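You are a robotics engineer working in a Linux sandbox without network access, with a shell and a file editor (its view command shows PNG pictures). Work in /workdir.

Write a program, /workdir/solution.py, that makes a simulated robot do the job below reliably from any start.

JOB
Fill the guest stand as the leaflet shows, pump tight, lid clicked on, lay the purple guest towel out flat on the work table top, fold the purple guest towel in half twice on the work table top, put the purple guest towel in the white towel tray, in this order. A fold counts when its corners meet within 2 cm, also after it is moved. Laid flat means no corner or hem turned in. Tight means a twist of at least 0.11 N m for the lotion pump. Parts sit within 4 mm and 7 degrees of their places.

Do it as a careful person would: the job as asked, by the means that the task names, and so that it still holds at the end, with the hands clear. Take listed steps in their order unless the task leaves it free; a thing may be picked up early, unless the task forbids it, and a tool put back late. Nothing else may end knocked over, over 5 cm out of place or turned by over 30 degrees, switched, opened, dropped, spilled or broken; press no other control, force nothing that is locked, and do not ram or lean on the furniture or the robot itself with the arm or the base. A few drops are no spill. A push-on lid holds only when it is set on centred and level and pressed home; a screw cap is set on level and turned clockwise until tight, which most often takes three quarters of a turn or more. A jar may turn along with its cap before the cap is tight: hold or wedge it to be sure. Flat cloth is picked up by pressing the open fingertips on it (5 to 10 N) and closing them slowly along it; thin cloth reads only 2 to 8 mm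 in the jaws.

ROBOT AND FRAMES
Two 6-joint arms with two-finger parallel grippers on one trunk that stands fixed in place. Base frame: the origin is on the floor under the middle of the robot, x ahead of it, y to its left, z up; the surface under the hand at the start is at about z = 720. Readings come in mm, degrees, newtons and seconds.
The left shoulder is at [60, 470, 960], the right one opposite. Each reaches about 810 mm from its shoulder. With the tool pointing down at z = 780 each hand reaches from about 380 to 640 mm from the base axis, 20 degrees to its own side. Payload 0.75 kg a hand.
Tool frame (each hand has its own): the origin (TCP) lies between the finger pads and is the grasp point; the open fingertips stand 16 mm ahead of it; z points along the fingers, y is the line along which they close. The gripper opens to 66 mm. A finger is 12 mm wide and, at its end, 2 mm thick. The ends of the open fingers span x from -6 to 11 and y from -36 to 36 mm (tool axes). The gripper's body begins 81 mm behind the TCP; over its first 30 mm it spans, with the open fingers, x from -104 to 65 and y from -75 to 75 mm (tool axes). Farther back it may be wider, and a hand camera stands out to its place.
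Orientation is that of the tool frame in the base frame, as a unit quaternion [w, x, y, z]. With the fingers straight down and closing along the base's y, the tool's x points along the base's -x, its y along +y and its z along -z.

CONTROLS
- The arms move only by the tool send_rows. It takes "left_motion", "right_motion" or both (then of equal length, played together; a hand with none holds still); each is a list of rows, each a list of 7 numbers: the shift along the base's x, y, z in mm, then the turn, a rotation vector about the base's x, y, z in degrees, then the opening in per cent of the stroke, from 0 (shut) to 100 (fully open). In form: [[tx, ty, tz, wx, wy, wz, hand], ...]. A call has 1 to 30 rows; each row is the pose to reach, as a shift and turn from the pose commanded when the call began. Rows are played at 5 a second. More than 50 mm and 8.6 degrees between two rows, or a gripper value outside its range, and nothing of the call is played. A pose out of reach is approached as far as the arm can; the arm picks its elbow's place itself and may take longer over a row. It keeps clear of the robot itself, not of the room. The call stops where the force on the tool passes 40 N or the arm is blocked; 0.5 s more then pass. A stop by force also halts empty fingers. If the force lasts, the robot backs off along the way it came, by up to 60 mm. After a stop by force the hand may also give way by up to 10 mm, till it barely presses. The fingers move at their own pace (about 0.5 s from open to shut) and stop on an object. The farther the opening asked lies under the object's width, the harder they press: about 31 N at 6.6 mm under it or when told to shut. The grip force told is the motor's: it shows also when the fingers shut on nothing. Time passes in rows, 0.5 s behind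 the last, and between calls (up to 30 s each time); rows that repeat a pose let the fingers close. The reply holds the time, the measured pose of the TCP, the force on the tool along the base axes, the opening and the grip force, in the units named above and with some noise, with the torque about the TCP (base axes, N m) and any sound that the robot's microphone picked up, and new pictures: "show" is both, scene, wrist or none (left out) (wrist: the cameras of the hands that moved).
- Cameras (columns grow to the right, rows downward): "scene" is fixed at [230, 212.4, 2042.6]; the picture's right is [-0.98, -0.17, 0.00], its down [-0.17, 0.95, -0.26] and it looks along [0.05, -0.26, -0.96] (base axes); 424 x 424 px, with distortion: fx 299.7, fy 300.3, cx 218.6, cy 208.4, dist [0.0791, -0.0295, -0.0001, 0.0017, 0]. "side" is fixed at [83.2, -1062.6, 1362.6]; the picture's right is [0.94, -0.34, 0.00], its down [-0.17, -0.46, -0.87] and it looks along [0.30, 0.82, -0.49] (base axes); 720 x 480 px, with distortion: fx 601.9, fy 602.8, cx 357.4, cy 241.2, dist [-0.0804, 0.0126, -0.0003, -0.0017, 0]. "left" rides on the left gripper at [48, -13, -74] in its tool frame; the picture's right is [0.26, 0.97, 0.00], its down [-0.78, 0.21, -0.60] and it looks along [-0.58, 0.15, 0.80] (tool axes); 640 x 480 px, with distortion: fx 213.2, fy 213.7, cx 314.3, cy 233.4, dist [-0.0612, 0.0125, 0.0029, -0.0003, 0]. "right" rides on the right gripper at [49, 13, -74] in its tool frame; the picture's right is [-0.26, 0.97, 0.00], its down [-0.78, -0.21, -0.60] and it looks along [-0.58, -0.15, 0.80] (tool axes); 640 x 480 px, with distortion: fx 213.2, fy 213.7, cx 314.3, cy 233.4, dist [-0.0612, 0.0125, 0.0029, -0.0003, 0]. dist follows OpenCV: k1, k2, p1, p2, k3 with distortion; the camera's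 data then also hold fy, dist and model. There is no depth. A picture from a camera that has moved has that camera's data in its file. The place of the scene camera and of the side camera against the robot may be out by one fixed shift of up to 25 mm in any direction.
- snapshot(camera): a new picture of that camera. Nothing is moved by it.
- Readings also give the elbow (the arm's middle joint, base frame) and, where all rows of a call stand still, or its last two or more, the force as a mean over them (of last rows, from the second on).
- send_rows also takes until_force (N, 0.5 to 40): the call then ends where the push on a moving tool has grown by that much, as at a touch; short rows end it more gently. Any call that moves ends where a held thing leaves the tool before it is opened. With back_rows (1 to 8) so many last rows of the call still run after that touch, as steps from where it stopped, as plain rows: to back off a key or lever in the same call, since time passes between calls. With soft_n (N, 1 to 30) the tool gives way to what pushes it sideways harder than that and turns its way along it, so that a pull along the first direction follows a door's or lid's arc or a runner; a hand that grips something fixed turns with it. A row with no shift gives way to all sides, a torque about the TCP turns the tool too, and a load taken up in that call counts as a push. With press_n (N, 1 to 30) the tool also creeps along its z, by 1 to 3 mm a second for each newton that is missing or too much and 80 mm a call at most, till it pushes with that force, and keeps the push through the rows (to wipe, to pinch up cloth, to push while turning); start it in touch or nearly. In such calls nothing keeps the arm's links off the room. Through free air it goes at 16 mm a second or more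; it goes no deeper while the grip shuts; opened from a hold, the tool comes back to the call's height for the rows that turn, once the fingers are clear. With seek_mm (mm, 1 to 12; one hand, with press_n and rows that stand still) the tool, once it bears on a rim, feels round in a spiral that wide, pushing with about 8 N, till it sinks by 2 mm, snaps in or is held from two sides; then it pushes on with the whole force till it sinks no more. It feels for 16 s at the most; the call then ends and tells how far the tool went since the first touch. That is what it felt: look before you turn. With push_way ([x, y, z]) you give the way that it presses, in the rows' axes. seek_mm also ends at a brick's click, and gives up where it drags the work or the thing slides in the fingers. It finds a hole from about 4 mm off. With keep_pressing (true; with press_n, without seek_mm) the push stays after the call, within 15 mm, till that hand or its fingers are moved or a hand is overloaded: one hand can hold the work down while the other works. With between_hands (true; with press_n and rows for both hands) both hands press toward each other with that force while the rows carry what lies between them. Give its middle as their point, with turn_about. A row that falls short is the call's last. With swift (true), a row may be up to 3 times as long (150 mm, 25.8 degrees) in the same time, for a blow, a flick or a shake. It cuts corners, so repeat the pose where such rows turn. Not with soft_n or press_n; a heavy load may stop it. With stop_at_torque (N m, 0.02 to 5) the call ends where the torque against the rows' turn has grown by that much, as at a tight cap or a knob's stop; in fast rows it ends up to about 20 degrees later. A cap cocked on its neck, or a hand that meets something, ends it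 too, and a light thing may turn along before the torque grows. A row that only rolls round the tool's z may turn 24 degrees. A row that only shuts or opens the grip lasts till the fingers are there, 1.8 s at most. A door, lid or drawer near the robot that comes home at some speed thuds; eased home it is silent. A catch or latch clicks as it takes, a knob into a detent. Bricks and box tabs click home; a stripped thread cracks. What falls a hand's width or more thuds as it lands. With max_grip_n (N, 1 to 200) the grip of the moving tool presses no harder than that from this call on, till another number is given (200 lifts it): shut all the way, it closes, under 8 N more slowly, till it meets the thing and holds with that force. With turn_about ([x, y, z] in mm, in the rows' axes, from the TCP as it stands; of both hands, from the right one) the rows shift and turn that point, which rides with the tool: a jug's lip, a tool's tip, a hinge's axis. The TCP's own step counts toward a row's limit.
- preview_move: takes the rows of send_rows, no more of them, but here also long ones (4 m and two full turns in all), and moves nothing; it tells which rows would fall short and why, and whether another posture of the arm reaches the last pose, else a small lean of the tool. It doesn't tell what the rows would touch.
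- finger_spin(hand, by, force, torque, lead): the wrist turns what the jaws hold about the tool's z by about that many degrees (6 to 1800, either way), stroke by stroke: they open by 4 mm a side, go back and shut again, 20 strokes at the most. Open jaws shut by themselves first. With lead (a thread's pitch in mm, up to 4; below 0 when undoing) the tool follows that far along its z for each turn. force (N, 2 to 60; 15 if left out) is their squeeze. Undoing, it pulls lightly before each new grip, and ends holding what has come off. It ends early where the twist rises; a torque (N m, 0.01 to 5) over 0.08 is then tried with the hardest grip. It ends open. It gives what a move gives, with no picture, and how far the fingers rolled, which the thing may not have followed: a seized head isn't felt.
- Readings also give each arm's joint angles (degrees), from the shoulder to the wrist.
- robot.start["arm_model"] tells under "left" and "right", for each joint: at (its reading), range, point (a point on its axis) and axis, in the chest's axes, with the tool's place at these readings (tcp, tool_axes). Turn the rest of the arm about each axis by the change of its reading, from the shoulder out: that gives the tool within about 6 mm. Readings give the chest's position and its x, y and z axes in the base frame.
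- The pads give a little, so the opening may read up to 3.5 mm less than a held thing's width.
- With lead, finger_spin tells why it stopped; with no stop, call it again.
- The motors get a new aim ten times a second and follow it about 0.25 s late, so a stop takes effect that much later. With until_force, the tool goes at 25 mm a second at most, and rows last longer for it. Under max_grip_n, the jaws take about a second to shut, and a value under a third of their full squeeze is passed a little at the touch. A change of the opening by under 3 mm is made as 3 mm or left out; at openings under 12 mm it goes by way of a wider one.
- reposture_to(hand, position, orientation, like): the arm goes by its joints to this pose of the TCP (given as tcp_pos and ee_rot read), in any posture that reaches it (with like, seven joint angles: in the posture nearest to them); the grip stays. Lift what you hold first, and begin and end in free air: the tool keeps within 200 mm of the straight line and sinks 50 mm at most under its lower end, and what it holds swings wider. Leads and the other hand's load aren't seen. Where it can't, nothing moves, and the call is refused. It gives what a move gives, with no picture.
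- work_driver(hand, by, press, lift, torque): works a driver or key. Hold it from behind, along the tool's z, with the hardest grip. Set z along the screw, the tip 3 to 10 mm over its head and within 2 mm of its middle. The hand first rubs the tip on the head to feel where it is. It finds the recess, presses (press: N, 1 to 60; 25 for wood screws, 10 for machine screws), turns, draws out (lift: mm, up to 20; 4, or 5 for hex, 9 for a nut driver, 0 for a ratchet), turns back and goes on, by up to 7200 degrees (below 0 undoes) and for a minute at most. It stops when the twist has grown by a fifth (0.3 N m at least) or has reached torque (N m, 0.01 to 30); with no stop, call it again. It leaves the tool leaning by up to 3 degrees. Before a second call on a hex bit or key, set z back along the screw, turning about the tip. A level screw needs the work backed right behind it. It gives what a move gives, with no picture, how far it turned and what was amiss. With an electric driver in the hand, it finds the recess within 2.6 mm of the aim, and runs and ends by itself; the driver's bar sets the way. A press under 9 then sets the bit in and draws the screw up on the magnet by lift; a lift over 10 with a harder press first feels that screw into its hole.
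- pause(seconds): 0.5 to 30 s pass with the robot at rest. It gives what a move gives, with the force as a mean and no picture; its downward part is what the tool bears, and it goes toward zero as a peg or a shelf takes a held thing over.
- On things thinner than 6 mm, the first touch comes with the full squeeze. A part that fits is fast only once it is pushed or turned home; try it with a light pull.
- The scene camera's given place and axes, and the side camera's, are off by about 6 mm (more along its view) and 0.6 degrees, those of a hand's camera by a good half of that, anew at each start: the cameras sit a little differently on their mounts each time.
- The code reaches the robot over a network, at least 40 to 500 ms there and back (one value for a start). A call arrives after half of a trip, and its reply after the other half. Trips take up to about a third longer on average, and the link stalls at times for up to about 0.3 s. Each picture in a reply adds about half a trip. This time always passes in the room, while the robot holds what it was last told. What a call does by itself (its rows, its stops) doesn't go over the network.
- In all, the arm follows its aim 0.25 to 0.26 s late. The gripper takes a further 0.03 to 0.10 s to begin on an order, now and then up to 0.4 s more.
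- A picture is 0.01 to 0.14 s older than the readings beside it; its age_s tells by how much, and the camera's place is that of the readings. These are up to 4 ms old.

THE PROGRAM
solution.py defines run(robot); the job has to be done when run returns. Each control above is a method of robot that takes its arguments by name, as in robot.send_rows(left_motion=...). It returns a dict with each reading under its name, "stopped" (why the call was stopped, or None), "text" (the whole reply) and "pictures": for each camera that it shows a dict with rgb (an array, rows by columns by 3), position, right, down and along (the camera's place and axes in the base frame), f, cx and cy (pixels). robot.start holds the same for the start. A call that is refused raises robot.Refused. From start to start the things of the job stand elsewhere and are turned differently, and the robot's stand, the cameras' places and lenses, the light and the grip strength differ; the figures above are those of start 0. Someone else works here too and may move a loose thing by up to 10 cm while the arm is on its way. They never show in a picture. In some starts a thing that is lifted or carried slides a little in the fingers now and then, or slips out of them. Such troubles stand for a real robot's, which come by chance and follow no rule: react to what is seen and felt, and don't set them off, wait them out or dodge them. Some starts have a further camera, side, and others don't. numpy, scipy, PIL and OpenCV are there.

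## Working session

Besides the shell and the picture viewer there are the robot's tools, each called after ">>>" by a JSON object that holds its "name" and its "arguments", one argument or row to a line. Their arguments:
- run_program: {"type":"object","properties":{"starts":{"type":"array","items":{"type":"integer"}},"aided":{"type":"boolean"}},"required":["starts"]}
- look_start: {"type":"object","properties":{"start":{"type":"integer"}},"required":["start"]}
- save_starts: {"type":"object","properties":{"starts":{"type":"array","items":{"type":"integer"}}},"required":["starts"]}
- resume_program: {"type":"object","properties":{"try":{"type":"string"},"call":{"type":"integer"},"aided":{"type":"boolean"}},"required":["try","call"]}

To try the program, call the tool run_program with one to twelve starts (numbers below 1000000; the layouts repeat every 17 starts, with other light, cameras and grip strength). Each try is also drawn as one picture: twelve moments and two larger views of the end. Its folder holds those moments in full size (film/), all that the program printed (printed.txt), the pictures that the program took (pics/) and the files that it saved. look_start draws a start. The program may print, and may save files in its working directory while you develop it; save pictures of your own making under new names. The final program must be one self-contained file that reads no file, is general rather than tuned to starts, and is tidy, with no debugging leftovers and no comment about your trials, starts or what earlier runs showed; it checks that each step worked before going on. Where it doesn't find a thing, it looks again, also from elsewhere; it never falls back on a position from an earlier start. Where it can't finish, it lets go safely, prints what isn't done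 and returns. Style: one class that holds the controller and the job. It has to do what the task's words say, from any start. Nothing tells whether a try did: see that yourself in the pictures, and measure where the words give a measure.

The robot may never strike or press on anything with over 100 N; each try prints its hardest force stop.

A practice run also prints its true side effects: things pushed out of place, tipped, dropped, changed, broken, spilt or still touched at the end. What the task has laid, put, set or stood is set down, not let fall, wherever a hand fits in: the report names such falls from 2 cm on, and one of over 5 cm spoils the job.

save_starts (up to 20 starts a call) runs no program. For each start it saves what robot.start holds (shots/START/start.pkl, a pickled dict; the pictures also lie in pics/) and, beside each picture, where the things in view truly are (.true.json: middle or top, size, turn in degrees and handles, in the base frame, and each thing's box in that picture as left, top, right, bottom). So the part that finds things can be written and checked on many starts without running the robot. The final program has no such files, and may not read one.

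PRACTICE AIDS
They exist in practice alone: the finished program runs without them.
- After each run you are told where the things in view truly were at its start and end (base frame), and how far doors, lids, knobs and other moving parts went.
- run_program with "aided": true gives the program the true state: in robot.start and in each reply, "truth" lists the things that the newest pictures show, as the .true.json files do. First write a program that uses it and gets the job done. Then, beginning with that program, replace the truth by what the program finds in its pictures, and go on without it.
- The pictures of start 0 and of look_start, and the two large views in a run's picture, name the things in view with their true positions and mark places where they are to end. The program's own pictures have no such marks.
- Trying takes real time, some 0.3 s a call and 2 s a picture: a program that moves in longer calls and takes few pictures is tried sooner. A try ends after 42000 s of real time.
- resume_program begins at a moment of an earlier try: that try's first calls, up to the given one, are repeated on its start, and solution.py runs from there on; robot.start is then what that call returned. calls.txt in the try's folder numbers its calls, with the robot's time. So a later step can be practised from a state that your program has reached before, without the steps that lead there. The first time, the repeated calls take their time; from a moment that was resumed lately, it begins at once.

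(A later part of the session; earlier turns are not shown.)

```bash
cd /workdir && wc -l dev/*.py && cat dev/build.py dev/hooks.py dev/e3.py
```

```text
    80 dev/arms.py
     9 dev/build.py
   208 dev/core.py
    35 dev/dv.py
    32 dev/e1.py
    15 dev/e2.py
     6 dev/e3.py
    37 dev/hooks.py
   257 dev/job_base.py
   364 dev/job_stand.py
    30 dev/lg.py
  1141 dev/lib.py
    32 dev/mock.py
    84 dev/shapes.py
    10 dev/t1.py
    19 dev/t10.py
    18 dev/t11.py
     9 dev/t12.py
    13 dev/t13.py
    16 dev/t14.py
     5 dev/t15.py
    15 dev/t16.py
     4 dev/t17.py
    17 dev/t18.py
    15 dev/t19.py
    16 dev/t2.py
    17 dev/t20.py
    31 dev/t21.py
    10 dev/t22.py
    19 dev/t23.py
    18 dev/t24.py
     4 dev/t25.py
    15 dev/t3.py
    17 dev/t4.py
    10 dev/t5.py
    44 dev/t6.py
    38 dev/t7.py
    18 dev/t8.py
    26 dev/t9.py
   148 dev/things.py
    33 dev/vis0.py
  2935 total
import sys
parts=['core.py','arms.py','shapes.py','things.py','cloth.py','job_base.py','job_stand.py','job_towel.py','job_main.py']
import os
os.chdir('/workdir/dev')
src=''.join(open(p).read() for p in parts if os.path.exists(p))
open('lib.py','w').write(src)
if len(sys.argv)>1:
    tail='' if sys.argv[1]=='final' else open('hooks.py').read()+open(sys.argv[1]).read()
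    open('../solution.py','w').write(src+tail)


# ================================================================ development only
import pickle, time, traceback
np.set_printoptions(suppress=True, linewidth=200, precision=1)
class Logged:
    def __init__(s, robot):
        s.robot, s.start, s.Refused, s.log, s.job, s.truth = robot, robot.start, robot.Refused, [], None, {}
        s.note(robot.start)
    def note(s, r):
        for t in r.get('truth') or []: s.truth[t['name']] = t
    def __getattr__(s, name):
        f = getattr(s.robot, name)
        def g(**k):
            r = f(**k); s.note(r)
            light = dict(r); light['pictures'] = {c: {a: b for a, b in p.items() if a != 'rgb'} for c, p in (r.get('pictures') or {}).items()}
            s.log.append({'name': name, 'args': k, 'reply': light}); return r
        return g
def say(*a): print(*a, file=open('log.txt', 'a'))
def dev(robot, body):
    L = Logged(robot); J = Job(L); views = []
    look = J.look
    def spy(hand, *a, **k):
        v = look(hand, *a, **k); views.append((len(L.log), hand, v, J.pose(hand), J.gap(hand), dict(L.truth))); return v
    J.look = spy
    try: body(J, L)
    except Exception as e: print('CRASH', repr(e)); say(traceback.format_exc())
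    V = [dict(call=n, hand=h, cam=v.cam, pose=p, gap=g, truth=t, fitted=v.fitted, tag=getattr(v, 'tag', None),
              pic={a: b for a, b in v.pic.items() if a != 'rgb'}) for n, h, v, p, g, t in views]
    pickle.dump(dict(start=robot.start, log=L.log, views=V, state=J.state, cov=J.cov, mount=J.mount, table=J.table, opening=J.opening,
                     known=J.known), open('log.pkl', 'wb'))
NAMES = {'mug': 'tooth mug', 'flask': 'lotion flask', 'pot': 'cotton wool pot', 'dish': 'round soap dish', 'soap': 'round rose soap', 'pump': 'lotion pump', 'lid': 'wooden pot lid', 'brush': 'guest toothbrush', 'towel': 'purple guest towel', 'stand': 'guest stand'}
def rel(L, n):
    if NAMES[n] not in L.truth: return ''
    t, s = L.truth[NAMES[n]], L.truth['guest stand']; p = apply(inverse(board_pose([*s['centre'][:2], s['yaw'] + 90])), [*t['centre'][:2], t['foot_top_z'][0]])
    return 'TRUE %s %s tilt %s yaw %s' % (n, p.round(), t['tilt'], t['yaw'])
def extra(r): return [x[:150] for x in r['text'].split('\n') if not x.startswith(('left', 'chest', 'right_', 'right joints', 'time', 'pictures', 'truth'))]
def body(J, L):
    J.survey()
    for f, a, n in ((J.seat, ['mug'], 'mug'), (J.seat, ['flask'], 'flask'), (J.screw_pump, [], 'pump'), (J.park, ['lid'], 'lid'), (J.seat, ['pot'], 'pot'), (J.seat, ['dish'], 'dish'), (J.close_pot, [], 'lid'), (J.lay_soap, [], 'soap')):
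        say('==', n, len(L.log)); f(*a); say(rel(L, n))
    say(J.trail['right'] * 10)
def run(robot): dev(robot, body)
```

```bash
cd /workdir/dev && cat core.py arms.py shapes.py
```

```text
from types import SimpleNamespace

import cv2
import numpy as np
from scipy.spatial.transform import Rotation


# ---------------------------------------------------------------- geometry

def unit(v):
    v = np.asarray(v, float)
    return v / np.maximum(np.linalg.norm(v, axis=-1, keepdims=True), 1e-9)


def turn(vector):
    """Rotation matrix of a rotation vector given in degrees."""
    return cv2.Rodrigues(np.radians(np.asarray(vector, float)))[0]


def turn_of(matrix):
    """Rotation vector, in degrees, of a rotation matrix."""
    return np.degrees(Rotation.from_matrix(matrix).as_rotvec())


def frame(position=(0, 0, 0), axes=None):
    pose = np.eye(4)
    pose[:3, 3] = position
    if axes is not None:
        pose[:3, :3] = axes
    return pose


def inverse(pose):
    return frame(-pose[:3, :3].T @ pose[:3, 3], pose[:3, :3].T)


def apply(pose, points):
    return np.asarray(points, float) @ pose[:3, :3].T + pose[:3, 3]


def nudged(pose, change):
    """The pose shifted by change[:3] and turned about its own origin by change[3:]."""
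    return frame(pose[:3, 3] + change[:3], turn(change[3:6]) @ pose[:3, :3])


def offset(pose, base):
    """The change for which nudged(base, change) is pose."""
    return np.r_[pose[:3, 3] - base[:3, 3], turn_of(pose[:3, :3] @ base[:3, :3].T)]


def wrap(angle, period=360.0):
    return (angle + period / 2) % period - period / 2


def ring(centre, radius, count=40):
    """A level circle as short chords, counterclockwise: an array of count x 2 x 3."""
    a = np.linspace(0, 2 * np.pi, count, endpoint=False)[:, None] + [0, 0.01]
    return np.asarray(centre, float) + radius * np.stack([np.cos(a), np.sin(a), 0 * a], -1)


def stroke(start, end, count):
    """A straight line as short chords, like ring."""
    s = ((np.arange(count) + 0.5) / count)[:, None] + [0, 0.002]
    return np.asarray(start, float) + s[..., None] * (np.asarray(end, float) - start)


# ---------------------------------------------------------------- cameras

def camera_pose(pic):
    axes = np.stack([pic['right'], pic['down'], pic['along']], 1)
    return frame(pic['position'], Rotation.from_matrix(axes).as_matrix())


def project(pic, cam, points):
    q = (np.asarray(points, float) - cam[:3, 3]) @ cam[:3, :3]
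    depth = np.maximum(q[..., 2], 1e-3)
    x, y = np.clip(q[..., 0] / depth, -4, 4), np.clip(q[..., 1] / depth, -4, 4)
    k1, k2, p1, p2, k3 = pic.get('dist', np.zeros(5))
    r2 = np.minimum(x * x + y * y, 4.0)
    g = 1 + r2 * (k1 + r2 * (k2 + r2 * k3))
    u = x * g + 2 * p1 * x * y + p2 * (r2 + 2 * x * x)
    v = y * g + p1 * (r2 + 2 * y * y) + 2 * p2 * x * y
    return np.stack([pic['cx'] + pic['f'] * u, pic['cy'] + pic.get('fy', pic['f']) * v], -1)


def rays(pic, cam, pixels):
    lens = np.array([[pic['f'], 0, pic['cx']], [0, pic.get('fy', pic['f']), pic['cy']], [0, 0, 1.0]])
    flat = cv2.undistortPointsIter(np.asarray(pixels, float).reshape(-1, 1, 2), lens,
                                   np.asarray(pic.get('dist', np.zeros(5)), float), None, None,
                                   (cv2.TERM_CRITERIA_COUNT, 12, 0)).reshape(-1, 2)
    return np.c_[flat, np.ones(len(flat))] @ cam[:3, :3].T


def on_level(pic, cam, pixels, z):
    d = rays(pic, cam, pixels)
    return cam[:3, 3] + d * ((z - cam[2, 3]) / np.minimum(d[:, 2], -1e-3))[:, None]


def sample(image, pixels, border=cv2.BORDER_REPLICATE):
    grid = np.asarray(pixels, np.float32)
    flat = grid.reshape(-1, 2)
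    padded = np.zeros((-(-len(flat) // 512) * 512, 2), np.float32)
    padded[:len(flat)] = flat
    out = cv2.remap(image, padded.reshape(-1, 512, 2), None, cv2.INTER_LINEAR, borderMode=border)
    return out.reshape((-1,) + image.shape[2:])[:len(flat)].reshape(grid.shape[:-1] + image.shape[2:])


def lab_image(rgb):
    return cv2.cvtColor(cv2.GaussianBlur(rgb.astype(np.float32) / 255, (0, 0), 0.6), cv2.COLOR_RGB2Lab)


# ---------------------------------------------------------------- fitting outlines to edges

def normals_of(chords):
    """Unit normals of projected chords; they point out of a ring that is seen from above."""
    along = unit(chords[:, 1] - chords[:, 0])
    return np.c_[-along[:, 1], along[:, 0]]


def edges_near(lab, chords, contrast, reach):
    """The three best edges across each chord: offsets along the normal, strengths, steps in lightness.

    contrast is, per chord, the expected change of (L, a, b) along the normal; zero takes any change."""
    normal = normals_of(chords)
    steps = np.arange(-reach - 1.5, reach + 1.51, 0.5)
    line = chords[:, None, 0] + steps[None, :, None] * normal[:, None]
    side = normal[:, None, ::-1] * [1, -1]
    profile = sum(sample(lab, line + k * side) for k in (-1, 0, 1)) / 3
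    slope = (profile[:, 2:] - profile[:, :-2])
    free = ~contrast.any(axis=1)
    score = np.where(free[:, None], np.linalg.norm(slope, axis=2), (slope * contrast[:, None]).sum(2))
    before, here, after = score[:, :-2], score[:, 1:-1], score[:, 2:]
    peaks = np.where((here >= before) & (here > after), here, 0)
    best = np.argsort(-peaks, axis=1)[:, :3]
    rows = np.arange(len(chords))[:, None]
    fine = 0.5 * (before - after)[rows, best] / np.minimum((before - 2 * here + after)[rows, best], -1e-6)
    return steps[2:-2][best] + 0.5 * np.clip(fine, -1, 1), peaks[rows, best], slope[:, 1:-1, 0][rows, best]


def fit_edges(lab, outline, usable, start, spread, reaches, weak=1.2):
    """Adjust the numbers x until the chords outline(x), in pixels, lie on the picture's edges.

    usable(x, chords) gives which chords can be seen and their contrasts; spread is how far x is
    expected to lie from start (deviations or a covariance). Returns x, its covariance, and per
    chord whether it was seen and how far from an edge it ended."""
    x = start = np.asarray(start, float)
    spread = np.asarray(spread, float)
    prior = np.zeros((len(x) + 1,) * 2)
    prior[:-1, :-1] = np.diag(spread ** -2.0) if spread.ndim == 1 else np.linalg.inv(spread)
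    prior[-1, -1] = 0.25 ** -2
    bloom, h, w = 0.0, lab.shape[0], lab.shape[1]
    for reach in reaches:
        chords = outline(x)
        seen, contrast = usable(x, chords)
        seen = seen & (np.abs(chords[:, 0] - [w / 2, h / 2]) < [w / 2 - 4, h / 2 - 4]).all(1)
        miss = np.full(len(chords), np.inf)
        if seen.sum() < 5:
            return x, np.linalg.inv(prior)[:-1, :-1], seen, miss
        chords = chords[seen]
        normal = normals_of(chords)
        found, strength, step = edges_near(lab, chords, contrast[seen], reach)
        worth = np.clip((strength - weak) / (3 * weak), 0, 1) * np.sqrt(strength.clip(0) / strength[:, :1].clip(1e-6))
        glare = -np.tanh(step / 6)
        slopes = np.stack([((outline(x + 0.05 * e)[seen, 0] - chords[:, 0]) * normal).sum(1) / 0.05
                           for e in np.eye(len(x))], 1)
        rows, change = np.arange(len(chords)), np.r_[np.zeros(len(x)), bloom]
        for scale in np.geomspace(max(reach * 0.5, 0.7), max(reach * 0.16, 0.45), 6):
            error = found - (slopes @ change[:-1])[:, None] - glare * change[-1]
            weights = worth / (1 + (error / scale) ** 2) ** 2
            pick = weights.argmax(1)
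            weight = weights[rows, pick] / (1.6 * scale) ** 2
            jac = np.c_[slopes, glare[rows, pick]]
            info = jac.T @ (jac * weight[:, None]) + prior
            change = np.linalg.solve(info, jac.T @ (weight * found[rows, pick]) - prior @ np.r_[x - start, 0])
        x, bloom = x + change[:-1], change[-1]
        miss[seen] = np.where(worth[rows, pick] > 0, np.abs(error[rows, pick]), np.inf)
    return x, np.linalg.inv(info)[:-1, :-1], seen, miss


# ---------------------------------------------------------------- the fingers as the hand's camera sees them

# Points of one finger as (tool x, distance out from its gripping face, tool z).
FINGER_EDGES = [((15.7, 17.5, -21.0), (8.9, 2.8, 13.0), 30), ((7.4, 0.1, 14.8), (0.1, 0, 14.5), 8),
                ((-1.8, 0.2, 12.4), (-21.4, 5.6, -41.1), 30)]
FINGER_HULLS = [
    [(8.5, 0, 14.8), (8.5, 2, 14.8), (-1, 0, 14.6), (-26.5, 7, -55), (-22, 9, -62), (19.6, 26, -41), (19, 6, -41)],
    [(x, y, z) for y in (6, 28) for x, z in ((19, -41), (25, -48), (27, -54), (25, -59), (19, -68), (-15, -68))]]


def on_finger(points, side, opening):
    return (np.asarray(points, float) + [0, opening / 2, 0]) * [1, side, 1]


def finger_edges(opening):
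    return np.concatenate([stroke(*on_finger([a, b][::-side], side, opening), count)
                           for side in (-1, 1) for a, b, count in FINGER_EDGES])


def finger_mask(pic, mount, opening, margin=4):
    """Where the fingers hide the room, for a camera at mount in the tool frame."""
    mask = np.zeros(pic['rgb'].shape[:2], np.uint8)
    blend = np.linspace(0, 1, 7)[:, None, None, None]
    for side in (-1, 1):
        for hull in FINGER_HULLS:
            corners = on_finger(hull, side, opening)
            pixels = project(pic, mount, blend * corners[:, None] + (1 - blend) * corners[None]).reshape(-1, 2)
            cv2.fillConvexPoly(mask, cv2.convexHull(np.round(pixels).astype(np.int32)), 1)
    return cv2.dilate(mask, np.ones((2 * margin + 1,) * 2, np.uint8))


# ---------------------------------------------------------------- the arms

HANDS = ('left', 'right')
TABLE = 720.0
STROKE = 66.0
TIP = np.array([3.7, 0.0, 14.7])                          # middle of the fingertips in the tool frame
PAD = np.array([2.0, 0.0, 14.7])                          # where a round thing's axis passes between them
PEDESTAL = (170.0, 835.0)                                 # front and top of the robot's own stand
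JOINTS = [0, 1, 3, 4, 5, 6]

# A moving joint trails its command by: an offset, sag per load, friction, and friction per load (degrees).
TRAIL = np.array([[0, 0, 0.2, 0], [0, 1.35, 0.3, 0.5], [0, 0.7, 0.43, 0], [0, 0, 0.1, 0], [0, 0, 0.2, 0], [0, 0, 0.18, 0]])
TRAIL_SPREAD = np.array([[0.3, 0, 0.07, 0], [0.7, 0.3, 0.15, 0.2], [0.5, 0.4, 0.1, 0.1], [0.3, 0, 0.05, 0],
                         [0.4, 0, 0.07, 0], [0.3, 0, 0.07, 0]])


def arm_of(start, hand):
    model = start['arm_model'][hand]
    chest = frame(start['chest position'], np.array(start['chest axes']).T)
    tool = frame(model['tcp'], Rotation.from_matrix(np.array(model['tool_axes']).T).as_matrix())
    return {'axes': unit(np.array(model['axis'])[JOINTS]) @ chest[:3, :3].T,
            'points': apply(chest, np.array(model['point'])[JOINTS]), 'tool': chest @ tool,
            'at': np.array(model['at'])[JOINTS], 'range': np.array(model['range'])[JOINTS]}


def arm_pose(arm, q):
    """The tool's pose at the joint angles q, and its change per degree of each joint."""
    pose, axes, points = np.eye(4), [], []
    for axis, point, angle in zip(arm['axes'], arm['points'], q - arm['at']):
        axes.append(pose[:3, :3] @ axis)
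        points.append(apply(pose, point))
        spin = turn(axis * angle)
        pose = pose @ frame(point - spin @ point, spin)
    pose = pose @ arm['tool']
    return pose, np.r_[np.radians(np.cross(axes, pose[:3, 3] - np.array(points))).T, np.transpose(axes)]


def trail_terms(arm, q, way):
    """Per joint, what the numbers of TRAIL are multiplied with at q, when it moves this way (-1 to 1)."""
    pose, slopes = arm_pose(arm, q)
    load = (slopes[2] + np.radians(np.cross(slopes[3:].T, -100 * pose[:3, 2]))[:, 2]) / np.radians(400)
    return np.c_[np.ones(6), load, way, way * np.abs(load)]


def arm_joints(arm, goal, q, rounds=12):
    """Joint angles near q that bring the tool to goal, and the room they leave to their limits."""
    scale = np.array([1, 1, 1, 4, 4, 4.0])
    for _ in range(rounds):
        pose, slopes = arm_pose(arm, q)
        error, slopes = offset(goal, pose) * scale, slopes * scale[:, None]
        if np.abs(error).max() < 0.02:
            return q, np.min([q - arm['range'][:, 0], arm['range'][:, 1] - q])
        step = np.linalg.solve(slopes.T @ slopes + 0.01 * np.eye(6), slopes.T @ error)
        q = q + step * min(1.0, 30 / np.abs(step).max())
    return q, -np.abs(error).max()


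def tool_axes(heading=0.0, lean=0.0, sideways=0.0):
    """Fingers down with the camera looking toward heading, then leant that way and to the left of it."""
    return turn([0, 0, heading]) @ turn([0, -lean, 0]) @ turn([sideways, 0, 0]) @ np.diag([-1.0, 1, -1])


def tool_at(point, axes, held=TIP):
    """The tool pose that brings held, a point in the tool frame, to point."""
    return frame(np.asarray(point, float) - axes @ held, axes)


def lifted(pose, height):
    return frame(pose[:3, 3] + [0, 0, height], pose[:3, :3])


def along_path(poses, knots, times):
    """Poses at the given times on the polyline through poses, which are passed at the times knots."""
    out = []
    for t in times:
        k = min(np.searchsorted(knots, t, 'right') - 1, len(poses) - 2)
        out.append(nudged(poses[k], offset(poses[k + 1], poses[k]) * (t - knots[k]) / (knots[k + 1] - knots[k])))
    return out


# ---------------------------------------------------------------- colours

def tint_of(rgb, table):
    """Per pixel: redness, blueness and lightness as logarithms, each against the table's colour."""
    logs = np.log((cv2.GaussianBlur(rgb.astype(np.float32), (0, 0), 0.8) + 8) / (np.float32(table) + 8))
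    return np.dstack([logs[..., 0] - logs[..., 1], logs[..., 2] - logs[..., 1], logs.mean(2)])


def table_colour(pic, cam, hidden):
    """The colour of the bare table in a picture, or None if little of it shows."""
    x, y = np.meshgrid(np.arange(260, 780, 8.0), np.arange(-560, 420, 8.0))
    pixels = project(pic, cam, np.stack([x, y, TABLE + 0 * x], -1)).reshape(-1, 2)
    colours = sample(pic['rgb'], pixels)[sample(1 - hidden, pixels, cv2.BORDER_CONSTANT) > 0].astype(float)
    red, green, blue = colours.T
    colours = colours[(red > 1.05 * green) & (green > 1.12 * blue) & (green > 70) & (red < 1.5 * green)]
    return np.median(colours, axis=0) if len(colours) > 40 else None


# ---------------------------------------------------------------- the stand and the trays

STAND_TOP, WELL_DEPTH, TRAY_FLOOR = 24.0, 14.0, 5.0
WELLS = {'dish': (-33.7, 42.0, 22.3), 'flask': (30.5, 70.1, 21.6), 'mug': (28.5, -3.0, 26.0), 'pot': (-32.0, -52.0, 23.6)}
PLACES = {'mug': ('mug', 0), 'flask': ('flask', 0), 'pump': ('flask', 33), 'pot': ('pot', 0), 'dish': ('dish', 0),
          'lid': ('pot', 32), 'soap': ('dish', 19)}       # the well, and how far over its floor the thing's foot belongs
SOCKET = np.array([36.1, -74.0, 50.0])
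BOARDS = {'stand': (66.0, 105.0, STAND_TOP), 'blue tray': (87.5, 112.5, 11.0), 'white tray': (117.5, 112.5, 30.0)}


def board_pose(place):
    return frame([place[0], place[1], TABLE], turn([0, 0, place[2]]))


def board_outline(name, eye, empty=()):
    """Chords of a board's edges that show from eye, in its own frame, and their contrasts."""
    a, b, z = BOARDS[name]
    corners = np.array([(a, -b, z), (a, b, z), (-a, b, z), (-a, -b, z)])
    parts = []
    for start, end in zip(corners, np.roll(corners, -1, 0)):
        way = unit(end - start)
        facing = (eye - start) @ np.cross(way, [0, 0, 1])
        if name == 'stand':
            if facing < 0 or facing > 25:
                parts.append((stroke(start, end, 32), (1 if facing < 0 else -1, 0, 0)))
        elif name == 'blue tray':
            parts.append((stroke(start + 14 * way, end - 14 * way, 32), (0, 0.3, 1)))
        elif facing < 0:
            parts.append((stroke(start + 14 * way, end - 14 * way, 32), (-0.3, 0, 1)))
        else:
            parts.append((stroke(start + 14 * way, end - 14 * way, 32) - [0, 0, z - 1], (-0.3, 0, 1)))
    if name == 'stand':
        parts += [(ring((x, y, z), r, 32), (1, 0, 0)) for well, (x, y, r) in WELLS.items() if well in empty]
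        parts += [(ring(SOCKET, 6.7, 16), (1, 0, 0))] * ('socket' in empty)
    return np.concatenate([c for c, _ in parts]), np.concatenate([np.tile(k, (len(c), 1)) for c, k in parts]).astype(float)


def board_likeness(name, tint):
    red, blue, light = np.moveaxis(tint, -1, 0)
    if name == 'stand':
        return (light < -0.4) & (red > -0.12) & (blue < 0.55)
    if name == 'blue tray':
        return (red < -0.35) & (blue > 0.5)
    return (light > -0.15) & (blue > 0.22) & (red < -0.06) & (red > -0.4) & (blue < 0.75)


def board_guesses(name, view, count=3):
    """The likeliest places of a board in a view, from its colour."""
    a, b, z = BOARDS[name]
    cell = 5.0
    x, y = np.meshgrid(np.arange(100, 850, cell), np.arange(-700, 600, cell), indexing='ij')
    pixels = project(view.pic, view.cam, np.stack([x, y, TABLE + z + 0 * x], -1))
    votes = np.where(board_likeness(name, view.tint), 1, -0.6).astype(np.float32) * (1 - view.hidden)
    votes = sample(votes, pixels, cv2.BORDER_CONSTANT)
    u, v = np.meshgrid(*[np.arange(-40, 41) * cell] * 2, indexing='ij')
    found = []
    for yaw in range(-45, 45, 6) if name == 'white tray' else range(-24, 25, 6):
        c, s = np.cos(np.radians(yaw)), np.sin(np.radians(yaw))
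        out = np.maximum(np.abs(c * u + s * v) - a, np.abs(c * v - s * u) - b)
        kernel = np.where(out < 0, 1.0, np.where(out < 25, -1.0, 0)).astype(np.float32)
        score = cv2.filter2D(votes, -1, kernel, borderType=cv2.BORDER_CONSTANT)
        best = np.unravel_index(score.argmax(), score.shape)
        found.append((score[best], x[best], y[best], yaw))
    return [np.array(f[1:], float) for f in sorted(found, reverse=True)[:count]]
```

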